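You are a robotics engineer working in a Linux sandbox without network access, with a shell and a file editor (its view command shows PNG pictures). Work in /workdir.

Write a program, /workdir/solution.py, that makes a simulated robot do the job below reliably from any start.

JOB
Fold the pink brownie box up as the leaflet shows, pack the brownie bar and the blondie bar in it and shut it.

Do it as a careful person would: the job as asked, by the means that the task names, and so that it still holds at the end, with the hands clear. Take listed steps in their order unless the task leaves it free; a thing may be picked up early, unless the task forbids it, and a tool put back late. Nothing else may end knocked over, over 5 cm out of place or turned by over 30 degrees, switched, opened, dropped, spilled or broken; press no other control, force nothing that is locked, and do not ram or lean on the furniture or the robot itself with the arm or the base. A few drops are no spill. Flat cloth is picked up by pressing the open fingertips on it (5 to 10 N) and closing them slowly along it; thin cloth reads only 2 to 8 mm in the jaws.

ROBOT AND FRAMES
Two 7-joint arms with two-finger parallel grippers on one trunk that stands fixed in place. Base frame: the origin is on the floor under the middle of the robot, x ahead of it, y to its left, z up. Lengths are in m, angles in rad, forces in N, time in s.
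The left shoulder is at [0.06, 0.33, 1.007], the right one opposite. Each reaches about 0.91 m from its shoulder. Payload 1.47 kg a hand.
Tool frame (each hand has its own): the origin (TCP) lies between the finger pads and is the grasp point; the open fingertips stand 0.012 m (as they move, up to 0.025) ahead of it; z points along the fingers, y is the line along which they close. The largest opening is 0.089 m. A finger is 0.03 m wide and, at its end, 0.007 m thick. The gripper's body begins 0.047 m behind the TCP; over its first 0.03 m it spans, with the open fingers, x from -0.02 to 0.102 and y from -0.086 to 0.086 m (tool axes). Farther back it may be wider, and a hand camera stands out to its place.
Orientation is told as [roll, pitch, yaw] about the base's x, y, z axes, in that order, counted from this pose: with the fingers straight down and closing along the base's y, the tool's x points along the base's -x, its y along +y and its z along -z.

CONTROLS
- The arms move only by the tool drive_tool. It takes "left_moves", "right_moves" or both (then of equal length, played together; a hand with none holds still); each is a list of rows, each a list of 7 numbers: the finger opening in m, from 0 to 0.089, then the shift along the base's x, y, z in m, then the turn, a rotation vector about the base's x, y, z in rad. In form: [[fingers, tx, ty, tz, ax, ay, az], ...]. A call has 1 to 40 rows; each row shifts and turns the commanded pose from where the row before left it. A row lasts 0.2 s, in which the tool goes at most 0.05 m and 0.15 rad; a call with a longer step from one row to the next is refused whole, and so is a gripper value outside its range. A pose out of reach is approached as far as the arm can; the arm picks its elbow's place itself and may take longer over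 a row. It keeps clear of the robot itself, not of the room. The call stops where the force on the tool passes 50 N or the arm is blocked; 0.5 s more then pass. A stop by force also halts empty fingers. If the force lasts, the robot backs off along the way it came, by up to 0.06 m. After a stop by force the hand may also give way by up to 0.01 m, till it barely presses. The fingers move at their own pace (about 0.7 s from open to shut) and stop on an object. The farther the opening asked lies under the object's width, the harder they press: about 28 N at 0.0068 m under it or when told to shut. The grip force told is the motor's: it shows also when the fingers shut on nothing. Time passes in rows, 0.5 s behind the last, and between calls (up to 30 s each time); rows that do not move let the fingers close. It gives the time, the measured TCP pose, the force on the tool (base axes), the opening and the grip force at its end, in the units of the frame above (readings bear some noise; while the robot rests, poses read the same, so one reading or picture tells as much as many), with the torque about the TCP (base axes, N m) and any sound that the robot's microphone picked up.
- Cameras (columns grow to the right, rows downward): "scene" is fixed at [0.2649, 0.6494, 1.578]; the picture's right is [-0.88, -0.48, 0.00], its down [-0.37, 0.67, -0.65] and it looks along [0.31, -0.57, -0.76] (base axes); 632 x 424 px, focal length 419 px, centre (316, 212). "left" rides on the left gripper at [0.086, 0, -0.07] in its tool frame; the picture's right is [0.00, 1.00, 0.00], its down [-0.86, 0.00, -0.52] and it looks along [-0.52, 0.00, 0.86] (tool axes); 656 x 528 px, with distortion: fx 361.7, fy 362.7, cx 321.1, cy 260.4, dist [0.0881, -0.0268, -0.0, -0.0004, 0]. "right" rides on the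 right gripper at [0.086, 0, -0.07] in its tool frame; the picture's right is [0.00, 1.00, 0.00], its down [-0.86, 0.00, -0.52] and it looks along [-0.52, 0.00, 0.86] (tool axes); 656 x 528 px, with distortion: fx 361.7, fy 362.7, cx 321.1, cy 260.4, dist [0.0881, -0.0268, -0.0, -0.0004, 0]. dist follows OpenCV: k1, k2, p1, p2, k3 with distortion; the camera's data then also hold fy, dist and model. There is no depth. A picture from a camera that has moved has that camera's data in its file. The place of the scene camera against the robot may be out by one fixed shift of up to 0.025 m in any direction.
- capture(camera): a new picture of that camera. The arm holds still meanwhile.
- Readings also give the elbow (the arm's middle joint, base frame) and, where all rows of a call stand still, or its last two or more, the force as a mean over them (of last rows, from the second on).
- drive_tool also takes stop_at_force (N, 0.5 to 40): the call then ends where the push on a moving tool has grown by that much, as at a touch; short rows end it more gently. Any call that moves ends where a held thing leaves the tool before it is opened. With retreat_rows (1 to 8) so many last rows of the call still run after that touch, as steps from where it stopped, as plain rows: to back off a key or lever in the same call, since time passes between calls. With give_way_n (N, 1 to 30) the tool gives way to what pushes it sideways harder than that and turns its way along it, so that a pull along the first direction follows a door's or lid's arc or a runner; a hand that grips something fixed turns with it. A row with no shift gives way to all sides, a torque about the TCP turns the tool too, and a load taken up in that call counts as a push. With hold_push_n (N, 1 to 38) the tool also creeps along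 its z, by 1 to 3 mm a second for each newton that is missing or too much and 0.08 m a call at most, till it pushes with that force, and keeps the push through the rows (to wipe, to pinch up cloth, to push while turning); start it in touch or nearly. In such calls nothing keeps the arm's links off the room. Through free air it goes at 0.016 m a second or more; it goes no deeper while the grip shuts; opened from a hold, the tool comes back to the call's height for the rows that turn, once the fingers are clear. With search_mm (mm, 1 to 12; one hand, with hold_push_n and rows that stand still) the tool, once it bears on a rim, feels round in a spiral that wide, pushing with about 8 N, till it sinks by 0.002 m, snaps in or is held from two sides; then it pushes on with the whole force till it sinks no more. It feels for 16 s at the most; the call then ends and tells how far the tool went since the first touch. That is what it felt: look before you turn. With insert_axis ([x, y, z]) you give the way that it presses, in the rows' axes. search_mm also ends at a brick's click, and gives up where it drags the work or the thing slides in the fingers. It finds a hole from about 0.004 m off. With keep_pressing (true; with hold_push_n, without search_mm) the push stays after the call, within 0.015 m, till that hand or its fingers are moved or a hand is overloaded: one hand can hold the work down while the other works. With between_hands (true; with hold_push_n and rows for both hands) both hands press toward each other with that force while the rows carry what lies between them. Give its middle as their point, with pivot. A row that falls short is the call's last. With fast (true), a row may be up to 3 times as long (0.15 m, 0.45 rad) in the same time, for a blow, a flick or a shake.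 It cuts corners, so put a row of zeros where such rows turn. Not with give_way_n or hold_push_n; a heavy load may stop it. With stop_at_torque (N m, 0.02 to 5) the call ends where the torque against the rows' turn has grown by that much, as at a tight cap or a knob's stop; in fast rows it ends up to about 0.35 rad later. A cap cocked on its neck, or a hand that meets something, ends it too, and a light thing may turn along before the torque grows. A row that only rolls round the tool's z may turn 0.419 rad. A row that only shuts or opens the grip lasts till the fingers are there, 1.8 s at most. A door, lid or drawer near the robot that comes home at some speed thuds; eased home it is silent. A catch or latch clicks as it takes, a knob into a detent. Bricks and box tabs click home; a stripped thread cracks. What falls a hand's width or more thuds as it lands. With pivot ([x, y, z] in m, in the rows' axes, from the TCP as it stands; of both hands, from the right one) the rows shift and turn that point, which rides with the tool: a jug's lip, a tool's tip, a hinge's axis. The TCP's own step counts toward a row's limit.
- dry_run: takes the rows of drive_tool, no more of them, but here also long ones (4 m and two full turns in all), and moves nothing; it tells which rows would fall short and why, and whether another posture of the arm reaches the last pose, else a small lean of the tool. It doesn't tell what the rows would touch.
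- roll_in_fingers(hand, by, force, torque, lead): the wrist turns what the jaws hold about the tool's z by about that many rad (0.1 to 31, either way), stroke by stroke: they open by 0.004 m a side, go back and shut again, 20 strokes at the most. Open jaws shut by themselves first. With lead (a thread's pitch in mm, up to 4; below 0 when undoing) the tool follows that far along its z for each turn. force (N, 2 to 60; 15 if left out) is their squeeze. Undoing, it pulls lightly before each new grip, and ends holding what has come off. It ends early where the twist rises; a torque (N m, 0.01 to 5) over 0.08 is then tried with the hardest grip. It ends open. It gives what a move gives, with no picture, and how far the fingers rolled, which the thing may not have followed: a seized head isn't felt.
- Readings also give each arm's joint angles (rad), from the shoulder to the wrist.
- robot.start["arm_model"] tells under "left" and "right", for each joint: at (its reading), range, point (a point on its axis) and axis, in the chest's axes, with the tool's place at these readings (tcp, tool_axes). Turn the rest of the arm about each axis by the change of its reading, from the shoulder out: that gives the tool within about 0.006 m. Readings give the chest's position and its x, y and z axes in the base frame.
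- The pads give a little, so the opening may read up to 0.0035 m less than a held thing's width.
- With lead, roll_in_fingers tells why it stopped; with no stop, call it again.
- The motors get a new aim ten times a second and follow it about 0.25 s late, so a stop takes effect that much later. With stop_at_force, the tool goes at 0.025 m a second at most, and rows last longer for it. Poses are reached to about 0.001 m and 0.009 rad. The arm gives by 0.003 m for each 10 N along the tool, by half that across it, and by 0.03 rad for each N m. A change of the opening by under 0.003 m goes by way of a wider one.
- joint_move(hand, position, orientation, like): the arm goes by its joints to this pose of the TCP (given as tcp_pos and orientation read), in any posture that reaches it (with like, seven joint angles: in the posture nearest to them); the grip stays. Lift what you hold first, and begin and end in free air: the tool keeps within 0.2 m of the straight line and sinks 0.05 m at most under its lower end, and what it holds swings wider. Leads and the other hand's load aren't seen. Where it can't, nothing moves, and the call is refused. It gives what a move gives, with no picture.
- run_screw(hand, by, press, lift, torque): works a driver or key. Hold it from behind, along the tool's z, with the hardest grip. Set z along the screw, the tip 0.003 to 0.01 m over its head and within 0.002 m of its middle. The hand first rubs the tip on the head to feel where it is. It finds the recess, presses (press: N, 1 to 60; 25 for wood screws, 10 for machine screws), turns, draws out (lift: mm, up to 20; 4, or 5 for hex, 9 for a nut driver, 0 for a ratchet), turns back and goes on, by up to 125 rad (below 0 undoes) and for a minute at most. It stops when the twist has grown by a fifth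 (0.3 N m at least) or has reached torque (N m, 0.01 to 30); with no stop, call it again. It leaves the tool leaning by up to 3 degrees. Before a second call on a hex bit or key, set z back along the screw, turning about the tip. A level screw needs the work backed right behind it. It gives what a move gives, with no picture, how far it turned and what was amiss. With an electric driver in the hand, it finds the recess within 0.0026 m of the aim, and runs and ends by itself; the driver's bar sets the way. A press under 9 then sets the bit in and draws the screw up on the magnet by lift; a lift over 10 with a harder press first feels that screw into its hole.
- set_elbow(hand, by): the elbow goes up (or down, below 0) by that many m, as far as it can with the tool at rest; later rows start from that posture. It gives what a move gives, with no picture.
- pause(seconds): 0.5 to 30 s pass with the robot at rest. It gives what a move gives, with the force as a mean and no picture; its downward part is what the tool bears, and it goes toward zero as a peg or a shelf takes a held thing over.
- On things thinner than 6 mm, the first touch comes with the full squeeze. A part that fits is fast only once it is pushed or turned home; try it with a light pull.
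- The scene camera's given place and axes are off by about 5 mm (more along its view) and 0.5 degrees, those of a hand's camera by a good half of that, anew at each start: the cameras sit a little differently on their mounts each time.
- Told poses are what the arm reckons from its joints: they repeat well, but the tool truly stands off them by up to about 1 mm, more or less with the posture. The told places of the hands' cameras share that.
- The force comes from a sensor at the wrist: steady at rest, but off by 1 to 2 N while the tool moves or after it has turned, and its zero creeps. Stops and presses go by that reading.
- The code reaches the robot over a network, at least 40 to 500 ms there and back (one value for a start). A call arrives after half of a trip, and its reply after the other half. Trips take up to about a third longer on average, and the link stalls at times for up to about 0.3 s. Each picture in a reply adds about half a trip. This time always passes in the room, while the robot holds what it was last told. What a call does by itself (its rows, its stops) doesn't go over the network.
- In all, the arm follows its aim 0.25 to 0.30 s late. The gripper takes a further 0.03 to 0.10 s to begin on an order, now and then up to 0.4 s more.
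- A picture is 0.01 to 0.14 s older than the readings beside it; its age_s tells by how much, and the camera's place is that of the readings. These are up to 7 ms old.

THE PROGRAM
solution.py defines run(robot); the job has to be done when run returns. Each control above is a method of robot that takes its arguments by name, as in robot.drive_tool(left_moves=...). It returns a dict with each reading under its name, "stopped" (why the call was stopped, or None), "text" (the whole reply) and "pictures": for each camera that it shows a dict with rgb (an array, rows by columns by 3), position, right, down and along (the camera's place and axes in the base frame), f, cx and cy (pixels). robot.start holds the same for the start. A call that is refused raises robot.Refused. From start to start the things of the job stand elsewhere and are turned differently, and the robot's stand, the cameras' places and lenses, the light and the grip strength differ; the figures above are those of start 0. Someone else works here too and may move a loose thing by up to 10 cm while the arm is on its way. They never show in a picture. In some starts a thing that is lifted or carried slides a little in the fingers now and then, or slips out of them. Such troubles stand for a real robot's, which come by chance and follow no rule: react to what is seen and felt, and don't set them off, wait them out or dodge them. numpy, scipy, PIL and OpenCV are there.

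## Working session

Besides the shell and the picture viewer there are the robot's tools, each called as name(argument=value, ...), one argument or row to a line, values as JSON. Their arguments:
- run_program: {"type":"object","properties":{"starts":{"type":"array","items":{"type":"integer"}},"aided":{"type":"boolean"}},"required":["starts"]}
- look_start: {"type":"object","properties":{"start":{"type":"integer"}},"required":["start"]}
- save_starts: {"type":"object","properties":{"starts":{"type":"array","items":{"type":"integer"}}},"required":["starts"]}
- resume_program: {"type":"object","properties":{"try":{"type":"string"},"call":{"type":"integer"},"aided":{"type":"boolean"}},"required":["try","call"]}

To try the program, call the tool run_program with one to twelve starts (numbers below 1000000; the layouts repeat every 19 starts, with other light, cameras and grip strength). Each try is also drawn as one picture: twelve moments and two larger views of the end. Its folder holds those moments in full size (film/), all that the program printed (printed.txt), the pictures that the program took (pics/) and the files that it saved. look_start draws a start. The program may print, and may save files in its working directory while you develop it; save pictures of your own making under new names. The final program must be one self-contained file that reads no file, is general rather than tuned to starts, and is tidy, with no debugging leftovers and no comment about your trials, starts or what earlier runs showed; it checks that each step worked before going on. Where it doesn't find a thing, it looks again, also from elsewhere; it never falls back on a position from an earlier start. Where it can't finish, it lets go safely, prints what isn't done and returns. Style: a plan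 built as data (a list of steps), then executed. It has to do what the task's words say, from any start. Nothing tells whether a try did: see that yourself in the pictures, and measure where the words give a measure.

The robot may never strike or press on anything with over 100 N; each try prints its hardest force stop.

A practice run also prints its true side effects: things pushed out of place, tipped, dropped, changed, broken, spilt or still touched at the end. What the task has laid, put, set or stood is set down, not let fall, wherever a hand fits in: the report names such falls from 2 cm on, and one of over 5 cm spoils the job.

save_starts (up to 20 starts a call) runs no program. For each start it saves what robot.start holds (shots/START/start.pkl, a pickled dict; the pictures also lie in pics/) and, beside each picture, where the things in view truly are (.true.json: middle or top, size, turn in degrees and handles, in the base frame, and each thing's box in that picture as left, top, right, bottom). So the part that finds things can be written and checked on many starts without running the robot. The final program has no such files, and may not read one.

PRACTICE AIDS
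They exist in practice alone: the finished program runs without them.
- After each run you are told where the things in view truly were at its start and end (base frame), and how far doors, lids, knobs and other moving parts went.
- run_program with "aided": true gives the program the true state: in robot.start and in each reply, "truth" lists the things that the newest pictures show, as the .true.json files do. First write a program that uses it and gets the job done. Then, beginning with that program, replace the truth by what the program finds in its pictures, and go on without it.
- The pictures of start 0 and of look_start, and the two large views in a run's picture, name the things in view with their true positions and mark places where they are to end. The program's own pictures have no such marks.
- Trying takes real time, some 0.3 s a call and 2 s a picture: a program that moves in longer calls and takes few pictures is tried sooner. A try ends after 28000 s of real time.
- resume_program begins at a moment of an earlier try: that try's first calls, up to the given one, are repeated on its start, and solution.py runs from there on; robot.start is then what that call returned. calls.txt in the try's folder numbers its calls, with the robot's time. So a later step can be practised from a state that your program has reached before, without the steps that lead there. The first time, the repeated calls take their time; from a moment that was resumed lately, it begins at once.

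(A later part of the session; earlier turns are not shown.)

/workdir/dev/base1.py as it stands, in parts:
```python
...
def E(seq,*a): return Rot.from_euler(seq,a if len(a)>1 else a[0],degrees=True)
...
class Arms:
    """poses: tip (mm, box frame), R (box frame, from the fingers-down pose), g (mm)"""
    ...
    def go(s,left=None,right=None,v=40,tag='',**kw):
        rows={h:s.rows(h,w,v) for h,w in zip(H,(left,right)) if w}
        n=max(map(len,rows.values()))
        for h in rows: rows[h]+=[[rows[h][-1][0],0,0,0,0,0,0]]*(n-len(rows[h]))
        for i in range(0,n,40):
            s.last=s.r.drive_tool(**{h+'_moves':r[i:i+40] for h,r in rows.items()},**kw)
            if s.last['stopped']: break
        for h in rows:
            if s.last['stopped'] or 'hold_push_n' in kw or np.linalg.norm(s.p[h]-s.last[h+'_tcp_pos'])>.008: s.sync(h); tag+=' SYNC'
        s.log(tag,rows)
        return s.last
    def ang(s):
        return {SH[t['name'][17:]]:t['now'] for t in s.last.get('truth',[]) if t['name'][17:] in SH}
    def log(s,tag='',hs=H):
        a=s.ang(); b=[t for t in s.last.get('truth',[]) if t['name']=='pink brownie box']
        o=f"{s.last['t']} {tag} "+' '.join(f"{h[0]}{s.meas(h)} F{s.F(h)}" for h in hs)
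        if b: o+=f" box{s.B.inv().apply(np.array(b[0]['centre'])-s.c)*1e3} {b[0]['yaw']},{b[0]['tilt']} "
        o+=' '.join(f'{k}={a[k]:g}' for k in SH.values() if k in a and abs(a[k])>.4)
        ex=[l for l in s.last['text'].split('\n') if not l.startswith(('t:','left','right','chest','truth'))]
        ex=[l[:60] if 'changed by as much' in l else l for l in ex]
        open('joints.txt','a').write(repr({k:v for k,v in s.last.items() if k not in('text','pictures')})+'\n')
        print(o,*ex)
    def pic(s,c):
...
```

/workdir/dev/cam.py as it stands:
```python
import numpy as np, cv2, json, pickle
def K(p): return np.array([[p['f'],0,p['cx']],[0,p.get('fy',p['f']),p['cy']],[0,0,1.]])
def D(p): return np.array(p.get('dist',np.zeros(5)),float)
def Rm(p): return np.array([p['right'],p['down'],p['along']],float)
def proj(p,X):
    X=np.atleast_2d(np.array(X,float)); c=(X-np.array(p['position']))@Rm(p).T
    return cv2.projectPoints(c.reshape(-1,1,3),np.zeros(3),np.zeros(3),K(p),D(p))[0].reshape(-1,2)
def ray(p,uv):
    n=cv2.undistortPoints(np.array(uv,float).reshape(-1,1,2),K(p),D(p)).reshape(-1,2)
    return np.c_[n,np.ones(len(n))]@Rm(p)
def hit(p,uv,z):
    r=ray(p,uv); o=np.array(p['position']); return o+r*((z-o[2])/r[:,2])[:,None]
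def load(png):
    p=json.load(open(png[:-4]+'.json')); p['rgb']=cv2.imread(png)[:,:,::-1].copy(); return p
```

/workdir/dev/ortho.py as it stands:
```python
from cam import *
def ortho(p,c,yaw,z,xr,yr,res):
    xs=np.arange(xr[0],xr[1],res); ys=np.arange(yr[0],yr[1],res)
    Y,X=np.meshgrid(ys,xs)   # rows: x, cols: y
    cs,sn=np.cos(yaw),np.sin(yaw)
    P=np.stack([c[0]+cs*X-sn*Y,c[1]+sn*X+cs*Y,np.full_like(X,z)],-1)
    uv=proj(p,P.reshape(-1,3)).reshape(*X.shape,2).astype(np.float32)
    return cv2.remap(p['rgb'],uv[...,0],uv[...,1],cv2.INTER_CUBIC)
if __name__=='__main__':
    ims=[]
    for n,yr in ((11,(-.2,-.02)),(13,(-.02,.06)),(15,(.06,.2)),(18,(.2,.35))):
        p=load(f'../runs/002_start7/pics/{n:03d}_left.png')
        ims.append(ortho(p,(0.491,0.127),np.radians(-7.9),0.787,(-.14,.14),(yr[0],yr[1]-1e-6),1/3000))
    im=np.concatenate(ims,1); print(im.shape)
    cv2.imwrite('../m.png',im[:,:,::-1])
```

run_program(
  starts=[7],
  aided=true,
)

```text
start 7: the program ran to its end; ended at 126 s after 50 calls; force stops 0; side effects: bake box is still touched; picture: runs/009_start7/film.png
truly, at the start (base frame, m): pink brownie box middle [0.491, 0.127, 0.785], turned -8.0 degrees; brownie bar middle [0.466, -0.186, 0.8], turned 94.0 degrees; pink brownie box inside top [0.492, 0.129, 0.787], turned -8.0 degrees; blondie bar middle [0.376, -0.192, 0.8], turned 94.0 degrees; serving slab middle [0.421, -0.189, 0.787], turned 94.0 degrees; pink brownie box left side middle [0.392, 0.14, 0.785], turned to -0.0 degrees (shut 90.0, open 0.0); pink brownie box left front ear middle [0.377, 0.034, 0.785], turned to -0.0 degrees (shut 90.0, open 0.0); pink brownie box left back ear middle [0.406, 0.245, 0.785], turned to 0.0 degrees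 (shut 90.0, open 0.0); pink brownie box inner wall middle [0.47, -0.032, 0.785], turned to 0.0 degrees (shut 90.0, open 0.0); pink brownie box front wall middle [0.477, 0.022, 0.785], turned to -0.0 degrees (shut 90.0, open 0.0); pink brownie box wall top middle [0.474, -0.005, 0.785], turned to -0.0 degrees (shut 90.0, open 0.0); pink brownie box back wall middle [0.506, 0.232, 0.785], turned to -0.0 degrees (shut 90.0, open 0.0); pink brownie box left lid wing middle [0.43, 0.346, 0.785], turned to 0.0 degrees (shut 90.0, open 0.0); pink brownie box right side middle [0.591, 0.113, 0.785], turned to -0.0 degrees (shut 90.0, open 0.0); pink brownie box right front ear middle [0.577, 0.007, 0.785], turned to -0.0 degrees (shut 90.0, open 0.0); pink brownie box lid middle [0.519, 0.331, 0.785], turned to 0.0 degrees (shut 90.0, open 0.0)
truly, at the end (base frame, m): pink brownie box middle [0.495, 0.129, 0.785], turned -9.0 degrees; brownie bar middle [0.466, -0.186, 0.8], turned 94.0 degrees; pink brownie box inside top [0.495, 0.131, 0.787], turned -9.0 degrees; blondie bar middle [0.376, -0.192, 0.8], turned 94.0 degrees; pink brownie box left side middle [0.395, 0.144, 0.786], turned to 2.8 degrees (shut 90.0, open 0.0); pink brownie box front wall middle [0.479, 0.024, 0.785], turned to 0.1 degrees (shut 90.0, open 0.0); pink brownie box right front ear middle [0.578, 0.008, 0.785], turned to 0.0 degrees (shut 90.0, open 0.0); pink brownie box left back ear middle [0.411, 0.248, 0.786], turned to 0.0 degrees (shut 90.0, open 0.0); pink brownie box wall top middle [0.475, -0.003, 0.785], turned to -0.0 degrees (shut 90.0, open 0.0); pink brownie box right side middle [0.594, 0.114, 0.785], turned to 0.1 degrees (shut 90.0, open 0.0); pink brownie box inner wall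 middle [0.471, -0.029, 0.785], turned to -0.0 degrees (shut 90.0, open 0.0); pink brownie box left front ear middle [0.379, 0.038, 0.786], turned to 0.0 degrees (shut 90.0, open 0.0); pink brownie box back wall middle [0.51, 0.233, 0.785], turned to 0.0 degrees (shut 90.0, open 0.0); pink brownie box left lid wing middle [0.436, 0.349, 0.785], turned to 0.0 degrees (shut 90.0, open 0.0); pink brownie box right back ear middle [0.61, 0.218, 0.785], turned to 0.0 degrees (shut 90.0, open 0.0); pink brownie box lid middle [0.525, 0.333, 0.785], turned to -0.0 degrees (shut 90.0, open 0.0)
truly, parts that move: pink brownie box left side turns from 90 (shut) to 0 (open) degrees: -0 at the start, -0 to 19.3 on the way, 2.8 at the end; pink brownie box left front ear turns from 90 (shut) to 0 (open) degrees: -0 at the start, -0 to -0 on the way, 0 at the end; pink brownie box left back ear turns from 90 (shut) to 0 (open) degrees: 0 at the start, 0 to 0.1 on the way, 0 at the end; pink brownie box inner wall turns from 90 (shut) to 0 (open) degrees: 0 at the start, 0 to 0 on the way, -0 at the end; pink brownie box front wall turns from 90 (shut) to 0 (open) degrees: -0 at the start, -0 to 0.1 on the way, 0.1 at the end; pink brownie box wall top turns from 90 (shut) to 0 (open) degrees: -0 at the start, -0 to -0 on the way, -0 at the end; pink brownie box back wall turns from 90 (shut) to 0 (open) degrees: -0 at the start, -0 to -0 on the way, 0 at the end; pink brownie box left lid wing turns from 90 (shut) to 0 (open) degrees: 0 at the start, 0 to 0 on the way, 0 at the end
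] F[-0.2 -0.   0.5] box[3.7 2.5 1. ] -8.0,0 LS=3.1
36.6  l[-134.5   39.7    6. ] F[-0.  -0.4  0.6] box[3.7 2.5 1. ] -8.0,0 LS=3.1
38.6 push45 l[-111.8   39.9    5.5] F[-0.5 -0.2  0.6] box[3.7 2.5 1. ] -9.0,0 LS=2.9
40.2  l[-111.9   39.8    5.6] F[-0.3 -0.1  0.5] box[3.7 2.5 1. ] -9.0,0 LS=2.9
41.5 rel l[-134.4   39.7    5.8] F[-0.2 -0.4 -0.2] box[3.7 2.5 1. ] -9.0,0 LS=2.9
44.0  l[-134.2   39.8    5.7] F[-0.3 -0.1 -0.2] box[3.7 2.5 1. ] -9.0,0 LS=2.9
46.5 push60 l[-103.    40.6    5.7] F[-0.1  0.2  0.3] box[3.7 2.5 1. ] -9.0,0 LS=2.9
48.1  l[-103.2   40.5    5.7] F[-0.   0.1  0.1] box[3.7 2.5 1. ] -9.0,0 LS=2.9
49.5 rel l[-134.4   39.8    6.2] F[ 0.1 -0.5  0.1] box[3.7 2.5 1. ] -9.0,0 LS=2.9
52.1  l[-134.3   40.     6. ] F[-0.3 -0.1  0.1] box[3.7 2.5 1. ] -9.0,0 LS=2.9
55.8 push75 l[-92.2  40.3  25. ] F[-0.2 -0.2 -0.1] box[3.7 2.5 1. ] -9.0,0 LS=2.9
57.3  l[-92.3  40.5  24.5] F[-0.3 -0.5  0.1] box[3.7 2.5 1. ] -9.0,0 LS=2.9
59.2 rel l[-134.3   40.2    5.7] F[-0.3 -0.2  0.4] box[3.7 2.5 1. ] -9.0,0 LS=2.9
61.8  l[-134.2   40.3    5.6] F[-0.1 -0.1  0.3] box[3.7 2.5 1. ] -9.0,0 LS=2.9
65.6 push90 l[-79.4  41.7  25.1] F[-0.7 -0.1 -0.2] box[3.7 2.5 1. ] -9.0,0 LS=2.8
67.2  l[-79.6  41.6  24.9] F[-0.6  0.1  0. ] box[3.7 2.5 1. ] -9.0,0 LS=2.8
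69.4 rel l[-134.4   41.3    5.5] F[-0.5 -0.3 -0.2] box[3.7 2.5 1. ] -9.0,0 LS=2.8
72.0  l[-134.1   41.3    5.7] F[-0.3 -0.1  0.1] box[3.7 2.5 1. ] -9.0,0 LS=2.8
76.3 push105 l[-71.8  41.7  24.9] F[-0.5 -0.4  0.1] box[3.7 2.5 1. ] -9.0,0 LS=2.8
77.8  l[-72.2  41.4  24.9] F[-0.2 -0.4  0.1] box[3.7 2.5 1. ] -9.0,0 LS=2.8
80.3 rel l[-133.6   41.     6.4] F[-0.3 -0.3  0. ] box[3.7 2.5 1. ] -9.0,0 LS=2.8
82.9  l[-133.7   41.1    6.3] F[ 0.1 -0.2 -0.1] box[3.7 2.5 1. ] -9.0,0 LS=2.8
87.3 push120 l[-64.3  41.8  24.4] F[-0.2 -0.2  0.3] box[3.7 2.5 1. ] -9.0,0 LS=2.8
88.9  l[-63.7  42.2  24.6] F[-0.5 -0.2  0.2] box[3.7 2.5 1. ] -9.0,0 LS=2.8
91.3 rel l[-132.9   41.7    6.3] F[-0.2 -0.4 -0.1] box[3.7 2.5 1. ] -9.0,0 LS=2.8
93.9  l[-132.7   41.8    6.2] F[-0.  -0.4  0.1] box[3.7 2.5 1. ] -9.0,0 LS=2.8
98.8 push135 l[-53.5  42.5  24.9] F[-0.6 -0.1  0.1] box[3.7 2.5 1. ] -9.0,0 LS=2.8
100.4  l[-53.7  42.5  24.8] F[-0.3 -0.5  0.4] box[3.7 2.5 1. ] -9.0,0 LS=2.8
103.2 rel l[-132.8   42.1    6. ] F[-0.5 -0.4  0.6] box[3.7 2.5 1. ] -9.0,0 LS=2.8
105.8  l[-132.7   42.1    6. ] F[-0.3 -0.5  0.2] box[3.7 2.5 1. ] -9.0,0 LS=2.8
126.4  l[-132.8   42.1    6. ] F[-0.2 -0.3  0.3] r[ 41.4 -47.8   2.5] F[ 2.1  0.4 31.6] box[3.7 2.5 1. ] -9.0,0 LS=2.8
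```

```bash
cd /workdir; head -22 $(ls -d runs/* | tail -1)/printed.txt
```

```text
7.7  l[-120.   120.3  200.1] F[-4.9 -3.  -0.6] r[ 39.6 -50.1   8.9] F[ 0.  -0.1 -0.2] box[0. 0. 1.] -8.0,0 
9.9 hold SYNC r[ 41.  -47.7   2.3] F[-6.3 -9.1 30.8] box[1.7 2.3 1. ] -8.0,0 
11.8 hold SYNC r[ 41.  -47.6   2.4] F[ 2.2  0.5 31.5] box[1.7 2.3 1. ] -8.0,0 
13.7  l[-110.6   40.     8.4] F[-4.8 -2.6 -0.5] box[1.7 2.3 1. ] -8.0,0 
15.5 table SYNC l[-110.6   40.2    3.4] F[-0.2  0.3  0.3] box[1.7 2.3 1. ] -8.0,0  stopped in row 6 (left hand): the force on the tool changed 
16.8  l[-104.4   39.7    3.4] F[-1.1  0.   2.7] box[1.7 2.3 1. ] -8.0,0 
18.6 press SYNC l[-100.8   39.8    3.2] F[-12.1  -0.7   9.1] box[1.7 2.3 1. ] -8.0,0 
18.6  r[ 41.1 -47.7   2.4] F[ 2.6  0.8 31.1] box[1.7 2.3 1. ] -8.0,0 
19.6 up SYNC l[-100.8   40.3    3.3] F[-9.6 -0.8  2.5] box[2.7 2.4 1. ] -8.0,0 
20.7 up SYNC l[-100.3   40.5    4.7] F[-9.6  1.1 -0.4] box[2.7 2.4 1. ] -8.0,0 LS=2
21.7 up SYNC l[-99.   41.4   7.3] F[-10.4   0.9  -0.7] box[2.7 2.4 1. ] -8.0,0 LS=5.1
22.8 up SYNC l[-98.7  41.4   9.9] F[-10.3   2.6  -1.2] box[3.7 2.5 1. ] -8.0,0 LS=8.2
23.8 up SYNC l[-97.9  41.7  13.1] F[-10.5   1.4  -1.3] box[3.7 2.5 1. ] -8.0,0 LS=12.2
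24.9 up SYNC l[-96.7  41.9  15.6] F[-10.5   2.6  -1. ] box[3.7 2.5 1. ] -8.0,0 LS=15.5
25.9 up SYNC l[-95.5  41.9  18.9] F[-9.9  2.  -1.1] box[3.7 2.5 1. ] -8.0,0 LS=19.2
27.7 rel SYNC l[-107.3   38.5   18.3] F[ 0.  -0.1  0.4] box[3.7 2.5 1. ] -8.0,0 LS=3.4
29.7 close l[-134.6   39.4    5.8] F[-0.1 -0.1  0.4] box[3.7 2.5 1. ] -8.0,0 LS=3.4
31.4 push30 l[-119.1   39.5    5.8] F[-0.  -0.5  0.2] box[3.7 2.5 1. ] -8.0,0 LS=3.1
33.0  l[-119.2   39.5    5.9] F[-0.2 -0.5  0.2] box[3.7 2.5 1. ] -8.0,0 LS=3.1
34.0 rel l[-134.4   39.7    6.2] F[-0.2 -0.   0.5] box[3.7 2.5 1. ] -8.0,0 LS=3.1
36.6  l[-134.5   39.7    6. ] F[-0.  -0.4  0.6] box[3.7 2.5 1. ] -8.0,0 LS=3.1
38.6 push45 l[-111.8   39.9    5.5] F[-0.5 -0.2  0.6] box[3.7 2.5 1. ] -9.0,0 LS=2.9
```

```bash
cd /workdir
sed -i 's/        print(o,\*ex)/        print(o,*ex,file=open("log.txt","a"))/' dev/base1.py
cat dev/base1.py > solution.py; cat >> solution.py <<'E'
def run(robot):
    A=Arms(robot,(0.495,0.129),-8.4)
    def T(x,z,a,g=40):
        R=E('y',-a)*E('z',-90); return (np.array([x,40,z])-R.apply([0,-g/2,0]),R,g)
    def C(a,r=46):
        s,c=np.sin(np.radians(a)),np.cos(np.radians(a))
        return -76-r*c-1.5*s, 1.5+r*s-1.5*c
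    A.go(left=[T(C(25)[0]+4,C(25)[1]-2,10),T(C(32)[0]+3,C(32)[1]-8,15),T(C(45)[0]+2,C(45)[1]-12,15)],v=2,tag='45')
    for a in (45,60,75,90,105,120,135,150):
        if a>45:
            x,z=C(a)
            w=[T(x+3,z-12,8)] if a<=90 else [T(*C(b,36),8) for b in range(75,a+1,15)]
            A.go(left=w,v=5,tag=f'push{a}')
        A.last=robot.pause(seconds=1); A.log('',['left'])
        A.go(left=[T(*C(b,38),8) for b in range(a-15,max(a-70,0),-15)],v=8,tag='rel')
        A.last=robot.pause(seconds=3); A.log('',['left'])
        if a==120: A.last=robot.pause(seconds=30); A.log()
E
cat runs/009_start7/calls.txt | sed -n 12,16p
```

```text
12 23.8 s drive_tool
13 24.9 s drive_tool
14 25.9 s drive_tool
15 26.0 s capture
16 27.7 s drive_tool
```

resume_program(
  try="009_start7",
  call=14,
  aided=true,
)

```text
start 7: the program ran to its end; ended at 134 s after 33 calls; force stops 0; side effects: bake box is still touched; picture: runs/010_start7/film.png
truly, at the start (base frame, m): pink brownie box middle [0.491, 0.127, 0.785], turned -8.0 degrees; brownie bar middle [0.466, -0.186, 0.8], turned 94.0 degrees; pink brownie box inside top [0.492, 0.129, 0.787], turned -8.0 degrees; blondie bar middle [0.376, -0.192, 0.8], turned 94.0 degrees; serving slab middle [0.421, -0.189, 0.787], turned 94.0 degrees; pink brownie box left side middle [0.392, 0.14, 0.785], turned to -0.0 degrees (shut 90.0, open 0.0); pink brownie box left front ear middle [0.377, 0.034, 0.785], turned to -0.0 degrees (shut 90.0, open 0.0); pink brownie box left back ear middle [0.406, 0.245, 0.785], turned to 0.0 degrees (shut 90.0, open 0.0); pink brownie box inner wall middle [0.47, -0.032, 0.785], turned to 0.0 degrees (shut 90.0, open 0.0); pink brownie box front wall middle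 [0.477, 0.022, 0.785], turned to -0.0 degrees (shut 90.0, open 0.0); pink brownie box wall top middle [0.474, -0.005, 0.785], turned to -0.0 degrees (shut 90.0, open 0.0); pink brownie box back wall middle [0.506, 0.232, 0.785], turned to -0.0 degrees (shut 90.0, open 0.0); pink brownie box left lid wing middle [0.43, 0.346, 0.785], turned to 0.0 degrees (shut 90.0, open 0.0); pink brownie box right side middle [0.591, 0.113, 0.785], turned to -0.0 degrees (shut 90.0, open 0.0); pink brownie box right front ear middle [0.577, 0.007, 0.785], turned to -0.0 degrees (shut 90.0, open 0.0); pink brownie box lid middle [0.519, 0.331, 0.785], turned to 0.0 degrees (shut 90.0, open 0.0)
truly, at the end (base frame, m): pink brownie box middle [0.499, 0.128, 0.785], turned -11.0 degrees; brownie bar middle [0.466, -0.186, 0.8], turned 94.0 degrees; pink brownie box inside top [0.499, 0.13, 0.787], turned -11.0 degrees; blondie bar middle [0.376, -0.192, 0.8], turned 94.0 degrees; pink brownie box front wall middle [0.479, 0.024, 0.785], turned to 0.1 degrees (shut 90.0, open 0.0); pink brownie box left side middle [0.4, 0.147, 0.788], turned to 7.0 degrees (shut 90.0, open 0.0); pink brownie box right front ear middle [0.577, 0.004, 0.785], turned to 0.0 degrees (shut 90.0, open 0.0); pink brownie box wall top middle [0.474, -0.003, 0.785], turned to -0.0 degrees (shut 90.0, open 0.0); pink brownie box right side middle [0.598, 0.11, 0.785], turned to 0.1 degrees (shut 90.0, open 0.0); pink brownie box left back ear middle [0.42, 0.25, 0.788], turned to 0.0 degrees (shut 90.0, open 0.0); pink brownie box inner wall middle [0.469, -0.029, 0.785], turned to -0.0 degrees (shut 90.0, open 0.0); pink brownie box back wall middle [0.518, 0.232, 0.785], turned to 0.0 degrees (shut 90.0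, open 0.0); pink brownie box left front ear middle [0.38, 0.041, 0.788], turned to 0.0 degrees (shut 90.0, open 0.0); pink brownie box right back ear middle [0.617, 0.213, 0.785], turned to 0.1 degrees (shut 90.0, open 0.0); pink brownie box left lid wing middle [0.449, 0.351, 0.785], turned to 0.0 degrees (shut 90.0, open 0.0); pink brownie box lid middle [0.537, 0.331, 0.785], turned to -0.0 degrees (shut 90.0, open 0.0)
truly, parts that move: pink brownie box left side turns from 90 (shut) to 0 (open) degrees: -0 at the start, -0 to 24.1 on the way, 7 at the end; pink brownie box left front ear turns from 90 (shut) to 0 (open) degrees: -0 at the start, -0 to -0 on the way, 0 at the end; pink brownie box left back ear turns from 90 (shut) to 0 (open) degrees: 0 at the start, 0 to 0.1 on the way, 0 at the end; pink brownie box inner wall turns from 90 (shut) to 0 (open) degrees: 0 at the start, 0 to 0 on the way, -0 at the end; pink brownie box front wall turns from 90 (shut) to 0 (open) degrees: -0 at the start, -0 to 0.1 on the way, 0.1 at the end; pink brownie box wall top turns from 90 (shut) to 0 (open) degrees: -0 at the start, -0 to -0 on the way, -0 at the end; pink brownie box back wall turns from 90 (shut) to 0 (open) degrees: -0 at the start, -0 to -0 on the way, 0 at the end; pink brownie box left lid wing turns from 90 (shut) to 0 (open) degrees: 0 at the start, 0 to 0 on the way, 0 at the end
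```

```bash
cd /workdir; cat $(ls -d runs/* | tail -1)/log.txt | sed 's/box.*,[0-9]* //'
```

```text
28.1 45 l[-91.6  41.1  25.8] F[-17.9   6.3   3.1] LS=23.6
29.7  l[-91.3  41.1  26.2] F[-17.6   6.6   3.8] LS=24.1
31.0 rel SYNC l[-85.2  38.   17.4] F[ 0.2 -0.4  0.7] LS=8.4
34.5  l[-85.7  37.7  17.2] F[-0.1 -0.1  0.4] LS=8.4
36.0 push60 l[-78.6  40.4  30.8] F[-0.1 -0.2  0.4] LS=8.4
37.6  l[-78.7  40.2  30.6] F[-0.   0.1  0.4] LS=8.4
39.4 rel l[-94.   40.   12.2] F[0.  0.  0.7] LS=7.4
43.0  l[-93.7  40.   12.4] F[0.1 0.2 0.4] LS=7.4
45.2 push75 l[-67.1  39.9  36.4] F[-0.3 -0.2  0.4] LS=7.4
46.8  l[-67.2  39.7  36.4] F[-0.1  0.3  0.1] LS=7.4
49.0 rel l[-93.9  40.2  12.1] F[-0.3 -0.1  0.1] LS=6.9
52.6  l[-93.8  40.3  12. ] F[-0.2  0.2  0.1] LS=6.9
55.2 push90 l[-54.9  39.8  38.2] F[-0.6  0.   0.5] LS=6.9
56.8  l[-54.8  39.7  38.2] F[-0.8 -0.   0.3] LS=6.9
59.1 rel l[-90.1  39.8  21.9] F[-0.3  0.1  0.2] LS=6.9
62.6  l[-90.1  40.   21.9] F[-0.   0.2  0.2] LS=6.9
65.3 push105 l[-48.2  39.7  39.9] F[-0.4  0.   0.2] LS=6.9
66.9  l[-48.5  39.6  39.8] F[-0.5  0.2  0. ] LS=6.9
69.1 rel l[-84.7  40.   29.6] F[-0.1  0.2 -0.1] LS=6.9
72.7  l[-84.5  40.1  29.7] F[ 0.  -0.1  0.1] LS=6.9
75.4 push120 l[-40.3  39.8  36.6] F[-0.4 -0.2  0.1] LS=6.9
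76.9  l[-40.1  40.4  35.8] F[0.1 0.1 0. ] LS=6.9
79.2 rel l[-77.2  39.8  36.6] F[-0.3 -0.   0.2] LS=6.9
82.8  l[-77.   40.   36.7] F[-0.   0.1  0.1] LS=6.9
113.4  l[-77.   40.   36.7] F[ 0.  -0.2  0.4] r[ 40.2 -51.2   2.5] F[ 4.1 -0.8 32.8] LS=7
116.0 push135 l[-32.2  39.6  31.2] F[-0.4  0.   0.1] LS=7
117.6  l[-32.2  39.3  31.3] F[-0.4  0.4  0.1] LS=7
119.8 rel l[-67.9  39.7  40.6] F[-0.7 -0.1  0.2] LS=7
123.4  l[-67.6  39.9  40.8] F[-0.5 -0.1  0.1] LS=7
126.2 push150 l[-26.2  39.1  24.5] F[-0.8  0.1  0.1] LS=7
127.8  l[-26.2  39.6  23.8] F[-0.4  0.1  0. ] LS=7
130.1 rel l[-58.3  39.5  42.4] F[-0.1 -0.3 -0.2] LS=7
133.7  l[-58.1  39.5  42.5] F[-0.4 -0.1  0.1] LS=7
```

```bash
cd /workdir; cat dev/base1.py > solution.py; cat >> solution.py <<'E'
def run(robot):
    A=Arms(robot,(0.495,0.129),-8.4)
    def T(x,z,a,g=40):
        R=E('y',-a)*E('z',-90); return (np.array([x,40,z])-R.apply([0,-g/2,0]),R,g)
    def C(a,r=46):
        s,c=np.sin(np.radians(a)),np.cos(np.radians(a))
        return -76-r*c-1.5*s, 1.5+r*s-1.5*c
    A.go(left=[T(C(a,43)[0]+1,C(a,43)[1]-1,t) for a,t in((22,8),(28,12),(35,18),(45,25))],v=3,tag='45')
    A.go(left=[T(*C(48,38),25)],v=3,tag='45')
    if A.ang()['LS']<30: return
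    A.go(left=[T(*C(20,38),25)],v=8,tag='rel')
    for a in (70,90,110,130):
        A.go(left=[T(*C(b,36),max(8,min(25,80-b))) for b in range(a-40,a+1,10)],v=8,tag=f'push{a}')
        A.go(left=[T(*C(b,36),max(8,min(25,80-b))) for b in range(a,a-51,-10)],v=8,tag='rel')
    A.last=robot.pause(seconds=15); A.log()
E
```

```text
(no output)
```

resume_program(
  try="009_start7",
  call=14,
  aided=true,
)

```text
start 7: the program ran to its end; ended at 63 s after 12 calls; force stops 0; side effects: bake box is still touched; bake box left side is still touched; picture: runs/011_start7/film.png
truly, at the start (base frame, m): pink brownie box middle [0.491, 0.127, 0.785], turned -8.0 degrees; brownie bar middle [0.466, -0.186, 0.8], turned 94.0 degrees; pink brownie box inside top [0.492, 0.129, 0.787], turned -8.0 degrees; blondie bar middle [0.376, -0.192, 0.8], turned 94.0 degrees; serving slab middle [0.421, -0.189, 0.787], turned 94.0 degrees; pink brownie box left side middle [0.392, 0.14, 0.785], turned to -0.0 degrees (shut 90.0, open 0.0); pink brownie box left front ear middle [0.377, 0.034, 0.785], turned to -0.0 degrees (shut 90.0, open 0.0); pink brownie box left back ear middle [0.406, 0.245, 0.785], turned to 0.0 degrees (shut 90.0, open 0.0); pink brownie box inner wall middle [0.47, -0.032, 0.785], turned to 0.0 degrees (shut 90.0, open 0.0); pink brownie box front wall middle [0.477, 0.022, 0.785], turned to -0.0 degrees (shut 90.0, open 0.0); pink brownie box wall top middle [0.474, -0.005, 0.785], turned to -0.0 degrees (shut 90.0, open 0.0); pink brownie box back wall middle [0.506, 0.232, 0.785], turned to -0.0 degrees (shut 90.0, open 0.0); pink brownie box left lid wing middle [0.43, 0.346, 0.785], turned to 0.0 degrees (shut 90.0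, open 0.0); pink brownie box right side middle [0.591, 0.113, 0.785], turned to -0.0 degrees (shut 90.0, open 0.0); pink brownie box right front ear middle [0.577, 0.007, 0.785], turned to -0.0 degrees (shut 90.0, open 0.0); pink brownie box lid middle [0.519, 0.331, 0.785], turned to 0.0 degrees (shut 90.0, open 0.0)
truly, at the end (base frame, m): pink brownie box middle [0.503, 0.125, 0.785], turned -12.0 degrees; brownie bar middle [0.466, -0.186, 0.8], turned 94.0 degrees; pink brownie box inside top [0.504, 0.127, 0.787], turned -12.0 degrees; blondie bar middle [0.376, -0.192, 0.8], turned 94.0 degrees; pink brownie box left side middle [0.421, 0.142, 0.808], turned to 71.6 degrees (shut 90.0, open 0.0); pink brownie box front wall middle [0.482, 0.022, 0.785], turned to 0.1 degrees (shut 90.0, open 0.0); pink brownie box left back ear middle [0.442, 0.245, 0.808], turned to 0.0 degrees (shut 90.0, open 0.0); pink brownie box right front ear middle [0.58, 0.0, 0.785], turned to 0.0 degrees (shut 90.0, open 0.0); pink brownie box wall top middle [0.476, -0.005, 0.785], turned to -0.0 degrees (shut 90.0, open 0.0); pink brownie box right side middle [0.602, 0.105, 0.785], turned to 0.1 degrees (shut 90.0, open 0.0); pink brownie box inner wall middle [0.471, -0.031, 0.785], turned to -0.0 degrees (shut 90.0, open 0.0); pink brownie box back wall middle [0.525, 0.229, 0.785], turned to 0.1 degrees (shut 90.0, open 0.0); pink brownie box left front ear middle [0.399, 0.037, 0.808], turned to 0.0 degrees (shut 90.0, open 0.0); pink brownie box right back ear middle [0.623, 0.208, 0.785], turned to 0.1 degrees (shut 90.0, open 0.0); pink brownie box left lid wing middle [0.457, 0.349, 0.785], turned to 0.0 degrees (shut 90.0, open 0.0); pink brownie box lid middle [0.545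, 0.327, 0.785], turned to -0.1 degrees (shut 90.0, open 0.0)
truly, parts that move: pink brownie box left side turns from 90 (shut) to 0 (open) degrees: -0 at the start, -0 to 120.1 on the way, 71.6 at the end; pink brownie box left front ear turns from 90 (shut) to 0 (open) degrees: -0 at the start, -0 to -0 on the way, 0 at the end; pink brownie box left back ear turns from 90 (shut) to 0 (open) degrees: 0 at the start, 0 to 0.1 on the way, 0 at the end; pink brownie box inner wall turns from 90 (shut) to 0 (open) degrees: 0 at the start, 0 to 0 on the way, -0 at the end; pink brownie box front wall turns from 90 (shut) to 0 (open) degrees: -0 at the start, -0 to 0.1 on the way, 0.1 at the end; pink brownie box wall top turns from 90 (shut) to 0 (open) degrees: -0 at the start, -0 to -0 on the way, -0 at the end; pink brownie box back wall turns from 90 (shut) to 0 (open) degrees: -0 at the start, -0 to 0.1 on the way, 0.1 at the end; pink brownie box left lid wing turns from 90 (shut) to 0 (open) degrees: 0 at the start, 0 to 0 on the way, 0 at the end
```

```bash
cd /workdir; cat $(ls -d runs/* | tail -1)/log.txt 
```

```text
28.6 45 l[-88.   40.3  41.4] F[-14.7   6.5   8.2] box[3.  0.4 1. ] -10.0,0 LS=40.5
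29.7 45 l[-86.6  40.3  40.4] F[-22.    9.6  14.7] box[ 4.1 -0.4  1. ] -10.0,0 LS=38.8
30.9 rel l[-95.3  40.5  21.6] F[-16.4   7.    5.5] box[ 5.2 -1.2  1. ] -10.0,0 LS=13.2
32.8 push70 SYNC l[-66.5  40.1  47.7] F[-11.6   6.3  15.4] box[ 6.4 -2.1  1. ] -11.0,0 LS=64.2
35.0 rel l[-93.3  40.9  13.5] F[-9.1  7.   2.9] box[ 8.5 -2.8  1. ] -11.0,0 LS=3.6
37.4 push90 l[-54.2  38.   39.2] F[-2.7  0.4  5.6] box[ 9.5 -2.6  1. ] -12.0,0 LS=95
39.4 rel l[-82.3  38.   28. ] F[-0.1  1.1  0.2] box[ 9.5 -2.6  1. ] -12.0,0 LS=45
41.5 push110 l[-42.7  37.5  34.7] F[-4.8 -1.4  2.9] box[ 9.5 -2.6  1. ] -12.0,0 LS=96
43.5 rel l[-72.8  37.9  34.7] F[-0.2  0.7 -0.3] box[ 9.5 -2.6  1. ] -12.0,0 LS=53
45.5 push130 l[-30.5  36.8  30.3] F[-3.4 -1.4  4.6] box[ 9.5 -2.6  1. ] -12.0,0 LS=120.1
47.4 rel l[-60.4  37.6  34.6] F[-0.6  0.3  0. ] box[ 9.5 -2.6  1. ] -12.0,0 LS=71.4
63.0  l[-60.4  37.8  34.6] F[-1.3  0.9  0.5] r[ 44.  -53.5   2.5] F[ 7.1 -3.2 32.6] box[ 8.5 -2.8  1. ] -12.0,0 LS=71.6
```

```bash
cd /workdir; sed -i "s/ or np.linalg.norm(s.p\[h\]-s.last\[h+'_tcp_pos'\])>.008//" dev/base1.py; cat dev/base1.py > solution.py; cat >> solution.py <<'E'
def run(robot):
    A=Arms(robot,(0.503,0.125),-12)
    def T(x,z,a,g=40):
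        R=E('y',-a)*E('z',-90); return (np.array([x,40,z])-R.apply([0,-g/2,0]),R,g)
    def C(a,r=46):
        s,c=np.sin(np.radians(a)),np.cos(np.radians(a))
        return -76-r*c-1.5*s, 1.5+r*s-1.5*c
    A.go(left=[T(*C(25,38),25)],v=8,tag='rel')
    for a,t in ((120,8),(145,0),(170,0)):
        A.go(left=[T(*C(b,36),max(8,min(25,80-b))) for b in np.linspace(45,a,7)],v=12,tag=f'push{a}')
        if t: A.last=robot.pause(seconds=t); A.log('',['left'])
        A.go(left=[T(*C(a-15,36),8)],v=12,tag='-15')
        A.go(left=[T(*C(b,36),max(8,min(25,80-b))) for b in np.linspace(a-25,30,7)],v=15,tag='rel')
    A.last=robot.pause(seconds=8); A.log()
E
```

```text
(no output)
```

resume_program(
  try="011_start7",
  call=25,
  aided=true,
)

```text
start 7: the program ran to its end; ended at 85 s after 12 calls; force stops 0; side effects: bake box is still touched; picture: runs/012_start7/film.png
truly, at the start (base frame, m): pink brownie box middle [0.491, 0.127, 0.785], turned -8.0 degrees; brownie bar middle [0.466, -0.186, 0.8], turned 94.0 degrees; pink brownie box inside top [0.492, 0.129, 0.787], turned -8.0 degrees; blondie bar middle [0.376, -0.192, 0.8], turned 94.0 degrees; serving slab middle [0.421, -0.189, 0.787], turned 94.0 degrees; pink brownie box left side middle [0.392, 0.14, 0.785], turned to -0.0 degrees (shut 90.0, open 0.0); pink brownie box left front ear middle [0.377, 0.034, 0.785], turned to -0.0 degrees (shut 90.0, open 0.0); pink brownie box left back ear middle [0.406, 0.245, 0.785], turned to 0.0 degrees (shut 90.0, open 0.0); pink brownie box inner wall middle [0.47, -0.032, 0.785], turned to 0.0 degrees (shut 90.0, open 0.0); pink brownie box front wall middle [0.477, 0.022, 0.785], turned to -0.0 degrees (shut 90.0, open 0.0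); pink brownie box wall top middle [0.474, -0.005, 0.785], turned to -0.0 degrees (shut 90.0, open 0.0); pink brownie box back wall middle [0.506, 0.232, 0.785], turned to -0.0 degrees (shut 90.0, open 0.0); pink brownie box left lid wing middle [0.43, 0.346, 0.785], turned to 0.0 degrees (shut 90.0, open 0.0); pink brownie box right side middle [0.591, 0.113, 0.785], turned to -0.0 degrees (shut 90.0, open 0.0); pink brownie box right front ear middle [0.577, 0.007, 0.785], turned to -0.0 degrees (shut 90.0, open 0.0); pink brownie box lid middle [0.519, 0.331, 0.785], turned to 0.0 degrees (shut 90.0, open 0.0)
truly, at the end (base frame, m): pink brownie box middle [0.503, 0.126, 0.785], turned -12.0 degrees; brownie bar middle [0.466, -0.186, 0.8], turned 94.0 degrees; pink brownie box inside top [0.503, 0.128, 0.787], turned -12.0 degrees; blondie bar middle [0.376, -0.192, 0.8], turned 94.0 degrees; pink brownie box left side middle [0.425, 0.142, 0.809], turned to 82.9 degrees (shut 90.0, open 0.0); pink brownie box front wall middle [0.481, 0.022, 0.785], turned to 0.1 degrees (shut 90.0, open 0.0); pink brownie box left back ear middle [0.432, 0.244, 0.807], turned to -31.4 degrees (shut 90.0, open 0.0); pink brownie box right front ear middle [0.579, 0.0, 0.785], turned to 0.0 degrees (shut 90.0, open 0.0); pink brownie box wall top middle [0.476, -0.004, 0.785], turned to -0.0 degrees (shut 90.0, open 0.0); pink brownie box right side middle [0.601, 0.105, 0.785], turned to 0.1 degrees (shut 90.0, open 0.0); pink brownie box inner wall middle [0.47, -0.031, 0.785], turned to -0.0 degrees (shut 90.0, open 0.0); pink brownie box back wall middle [0.525, 0.229, 0.785], turned to 0.1 degrees (shut 90.0, open 0.0); pink brownie box left front ear middle [0.389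, 0.044, 0.807], turned to -31.4 degrees (shut 90.0, open 0.0); pink brownie box left lid wing middle [0.457, 0.349, 0.785], turned to 0.0 degrees (shut 90.0, open 0.0); pink brownie box right back ear middle [0.623, 0.208, 0.785], turned to 0.1 degrees (shut 90.0, open 0.0); pink brownie box lid middle [0.545, 0.328, 0.785], turned to -0.1 degrees (shut 90.0, open 0.0)
truly, parts that move: pink brownie box left side turns from 90 (shut) to 0 (open) degrees: -0 at the start, -0 to 153.8 on the way, 82.9 at the end; pink brownie box left front ear turns from 90 (shut) to 0 (open) degrees: -0 at the start, -57.3 to -0 on the way, -31.4 at the end; pink brownie box left back ear turns from 90 (shut) to 0 (open) degrees: 0 at the start, -57.3 to 0.1 on the way, -31.4 at the end; pink brownie box inner wall turns from 90 (shut) to 0 (open) degrees: 0 at the start, 0 to 0 on the way, -0 at the end; pink brownie box front wall turns from 90 (shut) to 0 (open) degrees: -0 at the start, -0 to 0.1 on the way, 0.1 at the end; pink brownie box wall top turns from 90 (shut) to 0 (open) degrees: -0 at the start, -0 to -0 on the way, -0 at the end; pink brownie box back wall turns from 90 (shut) to 0 (open) degrees: -0 at the start, -0 to 0.1 on the way, 0.1 at the end; pink brownie box left lid wing turns from 90 (shut) to 0 (open) degrees: 0 at the start, 0 to 0 on the way, 0 at the end
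```

```bash
cd /workdir; cat $(ls -d runs/* | tail -1)/log.txt; tail -4 runs/011_start7/calls.txt
```

```text
48.8 rel l[-92.5  40.2  25.2] F[-0.5  0.6 -0.4] box[1.  0.2 1. ] -12.0,0 LS=60.3
51.3 push120 l[-40.4  40.3  36.7] F[-3.9 -1.1  1.5] box[1.  0.2 1. ] -12.0,0 LS=116.2
59.8  l[-40.2  40.6  36.6] F[-3.5 -0.7  1.5] box[0. 0. 1.] -12.0,0 LS=116.6
60.7 -15 l[-48.3  40.6  39.3] F[-2.1 -0.   0.4] box[0. 0. 1.] -12.0,0 LS=103.4
62.9 rel l[-89.8  40.6  26.6] F[-0.6  0.7  0.6] box[0. 0. 1.] -12.0,0 LS=67
65.2 push145 l[-28.8  40.3  28.6] F[-7.3 -0.9  6.2] box[-0.2  1.   1. ] -12.0,0 LS=137.8 LFE=-5.3 LBE=-5.3
66.0 -15 l[-34.3  40.5  33.1] F[-2.6 -0.2  1.4] box[-0.2  1.   1. ] -12.0,0 LS=128.2 LFE=-0.6 LBE=-0.7
69.1 rel l[-89.1  41.1  26.1] F[0.3 0.7 0. ] box[-0.2  1.   1. ] -12.0,0 LS=71.9 LFE=-0.6 LBE=-0.7
72.9 push170 l[-22.4  41.   20.1] F[-13.4   0.7  17.5] box[-0.2  1.   1. ] -12.0,0 LS=153.8 LFE=-50.8 LBE=-50.8
73.7 -15 l[-23.5  41.   21.1] F[-5.  -1.1  3.4] box[-0.2  1.   1. ] -12.0,0 LS=153.1 LFE=-57.3 LBE=-57.3
76.0 rel l[-89.1  41.6  26.6] F[-0.3  0.6  0.2] box[-0.2  1.   1. ] -12.0,0 LS=82.9 LFE=-31.4 LBE=-31.4
84.6  l[-88.8  41.6  26.7] F[0.2 0.6 0.1] r[ 37.7 -48.1   2.7] F[ 6.8 -2.7 32.7] box[-0.2  1.   1. ] -12.0,0 LS=82.9 LFE=-31.4 LBE=-31.4
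23 43.5 s drive_tool
24 45.5 s drive_tool
25 47.4 s drive_tool
26 63.0 s pause
```

```bash
cd /workdir
python3 - <<'E'
s=open('solution.py').read()
s=s[:s.index("    A.go(left=[T(*C(25,38),25)],v=8,tag='rel')")]+"""
    def W(a,b,n=6): return [T(*C(b,36),max(8,min(25,80-b))) for b in np.linspace(a,b,n)]
    for t in (0,0,3,10,25):
        A.go(left=W(70,138),v=14,tag='push')
        if t: A.last=robot.pause(seconds=t); A.log('',['left'])
        A.go(left=W(125,55),v=15,tag='rel')
"""
open('solution.py','w').write(s)
E
```

```text
(no output)
```

resume_program(
  try="011_start7",
  call=25,
  aided=true,
)

```text
start 7: the program ran to its end; ended at 108 s after 13 calls; force stops 0; side effects: bake box is still touched; picture: runs/013_start7/film.png
truly, at the start (base frame, m): pink brownie box middle [0.491, 0.127, 0.785], turned -8.0 degrees; brownie bar middle [0.466, -0.186, 0.8], turned 94.0 degrees; pink brownie box inside top [0.492, 0.129, 0.787], turned -8.0 degrees; blondie bar middle [0.376, -0.192, 0.8], turned 94.0 degrees; serving slab middle [0.421, -0.189, 0.787], turned 94.0 degrees; pink brownie box left side middle [0.392, 0.14, 0.785], turned to -0.0 degrees (shut 90.0, open 0.0); pink brownie box left front ear middle [0.377, 0.034, 0.785], turned to -0.0 degrees (shut 90.0, open 0.0); pink brownie box left back ear middle [0.406, 0.245, 0.785], turned to 0.0 degrees (shut 90.0, open 0.0); pink brownie box inner wall middle [0.47, -0.032, 0.785], turned to 0.0 degrees (shut 90.0, open 0.0); pink brownie box front wall middle [0.477, 0.022, 0.785], turned to -0.0 degrees (shut 90.0, open 0.0); pink brownie box wall top middle [0.474, -0.005, 0.785], turned to -0.0 degrees (shut 90.0, open 0.0); pink brownie box back wall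 middle [0.506, 0.232, 0.785], turned to -0.0 degrees (shut 90.0, open 0.0); pink brownie box left lid wing middle [0.43, 0.346, 0.785], turned to 0.0 degrees (shut 90.0, open 0.0); pink brownie box right side middle [0.591, 0.113, 0.785], turned to -0.0 degrees (shut 90.0, open 0.0); pink brownie box right front ear middle [0.577, 0.007, 0.785], turned to -0.0 degrees (shut 90.0, open 0.0); pink brownie box lid middle [0.519, 0.331, 0.785], turned to 0.0 degrees (shut 90.0, open 0.0)
truly, at the end (base frame, m): pink brownie box middle [0.503, 0.126, 0.785], turned -12.0 degrees; brownie bar middle [0.466, -0.186, 0.8], turned 94.0 degrees; pink brownie box inside top [0.503, 0.128, 0.787], turned -12.0 degrees; blondie bar middle [0.376, -0.192, 0.8], turned 94.0 degrees; pink brownie box left side middle [0.424, 0.143, 0.809], turned to 80.8 degrees (shut 90.0, open 0.0); pink brownie box front wall middle [0.481, 0.023, 0.785], turned to 0.1 degrees (shut 90.0, open 0.0); pink brownie box left back ear middle [0.446, 0.246, 0.809], turned to -1.2 degrees (shut 90.0, open 0.0); pink brownie box right front ear middle [0.579, 0.0, 0.785], turned to 0.0 degrees (shut 90.0, open 0.0); pink brownie box wall top middle [0.475, -0.004, 0.785], turned to -0.0 degrees (shut 90.0, open 0.0); pink brownie box right side middle [0.601, 0.105, 0.785], turned to 0.1 degrees (shut 90.0, open 0.0); pink brownie box inner wall middle [0.47, -0.031, 0.785], turned to -0.0 degrees (shut 90.0, open 0.0); pink brownie box back wall middle [0.525, 0.229, 0.785], turned to 0.0 degrees (shut 90.0, open 0.0); pink brownie box left front ear middle [0.401, 0.038, 0.809], turned to -1.2 degrees (shut 90.0, open 0.0); pink brownie box right back ear middle [0.623, 0.208, 0.785], turned to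 0.1 degrees (shut 90.0, open 0.0); pink brownie box left lid wing middle [0.458, 0.35, 0.785], turned to 0.0 degrees (shut 90.0, open 0.0); pink brownie box lid middle [0.546, 0.328, 0.785], turned to -0.0 degrees (shut 90.0, open 0.0)
truly, parts that move: pink brownie box left side turns from 90 (shut) to 0 (open) degrees: -0 at the start, -0 to 135.7 on the way, 80.8 at the end; pink brownie box left front ear turns from 90 (shut) to 0 (open) degrees: -0 at the start, -2.6 to -0 on the way, -1.2 at the end; pink brownie box left back ear turns from 90 (shut) to 0 (open) degrees: 0 at the start, -2.6 to 0 on the way, -1.2 at the end; pink brownie box inner wall turns from 90 (shut) to 0 (open) degrees: 0 at the start, 0 to 0 on the way, -0 at the end; pink brownie box front wall turns from 90 (shut) to 0 (open) degrees: -0 at the start, -0 to 0.1 on the way, 0.1 at the end; pink brownie box wall top turns from 90 (shut) to 0 (open) degrees: -0 at the start, -0 to -0 on the way, -0 at the end; pink brownie box back wall turns from 90 (shut) to 0 (open) degrees: -0 at the start, -0 to 0.1 on the way, 0 at the end; pink brownie box left lid wing turns from 90 (shut) to 0 (open) degrees: 0 at the start, 0 to 0 on the way, 0 at the end
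```

```bash
cd /workdir; cat $(ls -d runs/* | tail -1)/log.txt
```

```text
49.2 push l[-30.9  40.8  30.4] F[-4.5  0.8  1.9] box[1.  0.2 1. ] -12.0,0 LS=133.9
51.3 rel l[-79.5  39.9  38.6] F[-0.6  0.4  0.5] box[1.  0.2 1. ] -12.0,0 LS=67.2
53.3 push l[-30.7  40.7  30.2] F[-3.6  0.8  3.2] box[0. 0. 1.] -12.0,0 LS=134.3
55.4 rel l[-79.2  39.7  38.5] F[-0.9  0.8  0.4] box[0. 0. 1.] -12.0,0 LS=70.2
57.4 push l[-30.6  40.5  30.2] F[-4.7  1.3  2.3] box[0. 0. 1.] -12.0,0 LS=134.4
61.0  l[-30.6  40.6  30.2] F[-4.5  1.4  2.3] box[0. 0. 1.] -12.0,0 LS=134.5 LFE=-0.7 LBE=-0.7
63.8 rel l[-78.9  40.   38.8] F[-0.5  0.6  0. ] box[0. 0. 1.] -12.0,0 LS=77.7 LFE=-0.7 LBE=-0.7
65.9 push l[-30.4  40.7  29.8] F[-5.4  0.9  1.8] box[0. 0. 1.] -12.0,0 LS=135.1 LFE=-1.3 LBE=-1.3
76.5  l[-30.2  40.8  29.6] F[-4.9  0.7  2.5] box[-0.2  1.   1. ] -12.0,0 LS=135.7 LFE=-2.6 LBE=-2.6
78.7 rel l[-78.1  40.1  38.7] F[-0.3  0.4  0.3] box[-0.2  1.   1. ] -12.0,0 LS=80.7 LFE=-1.2 LBE=-1.2
80.8 push l[-30.   40.3  30.1] F[-5.3 -0.1  2.4] box[-0.2  1.   1. ] -12.0,0 LS=135.4 LFE=-1.7 LBE=-1.7
106.3  l[-29.9  40.8  30. ] F[-4.7  0.4  2.5] box[-0.2  1.   1. ] -12.0,0 LS=135.7 LFE=-2.6 LBE=-2.6
108.4 rel l[-77.9  40.3  38.4] F[-0.4  0.6 -0.1] box[-0.2  1.   1. ] -12.0,0 LS=80.8 LFE=-1.2 LBE=-1.2
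```

```bash
cd /workdir
cd dev; cat > maps.py <<'E'
from ortho import *
ims=[]
for s in range(19):
    p=load(f'../shots/{s}/pics/000_scene.png')
    im=ortho(p,(0,0),0,0.784,(0.1,1.1),(-.45,.85),1/290)[::-1,::-1].copy()
    for x in np.arange(.2,1.1,.1): cv2.line(im,(0,int((1.1-x)*290)),(6 if abs(x-.5)>.01 else 400,int((1.1-x)*290)),(0,255,0),1)
    cv2.line(im,(int(.85*290),0),(int(.85*290),300),(0,255,0),1)
    cv2.putText(im,str(s),(10,20),0,.7,(255,255,0),2)
    ims.append(im); print(s,p['position'],p['f'],end=';')
ims.append(ims[0]*0)
cv2.imwrite('../m.png',np.concatenate([np.concatenate(ims[i:i+5],1) for i in range(0,20,5)])[:,:,::-1])
E
python3 maps.py; for g in egl osmesa; do MUJOCO_GL=$g python3 -c "
import mujoco
m=mujoco.MjModel.from_xml_string('<mujoco><worldbody><geom size=\"1\"/></worldbody></mujoco>'); r=mujoco.Renderer(m); d=mujoco.MjData(m); mujoco.mj_forward(m,d); r.update_scene(d); print(r.render().shape)" 2>&1 | tail -1; done
```

```text
0 [0.2649, 0.6494, 1.578] 419.4;1 [0.5149, 0.7565, 1.5337] 396.2;2 [0.1405, 0.6336, 1.4478] 493.8;3 [0.3296, 0.7333, 1.4023] 463.0;4 [0.1009, 1.1511, 1.5309] 582.5;5 [0.0987, 0.7447, 1.4507] 427.9;6 [0.3239, -0.722, 1.7245] 582.5;7 [-0.1582, -0.306, 1.3765] 582.5;8 [0.0164, 0.8149, 1.8015] 582.5;9 [0.2361, -0.5, 1.3819] 547.7;10 [0.2226, 1.0495, 1.6117] 582.5;11 [0.518, -0.4603, 1.4938] 499.0;12 [0.1268, -0.0795, 1.7323] 582.0;13 [0.3534, 0.775, 1.3925] 464.5;14 [0.4234, 0.7793, 1.5528] 432.3;15 [0.4611, 0.8562, 1.4266] 431.2;16 [0.3695, 0.744, 1.5163] 438.5;17 [0.215, -0.5701, 1.7458] 582.5;18 [0.4213, 0.7109, 1.5253] 447.8;AttributeError: 'NoneType' object has no attribute 'eglQueryString'
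AttributeError: 'NoneType' object has no attribute 'glGetError'
```

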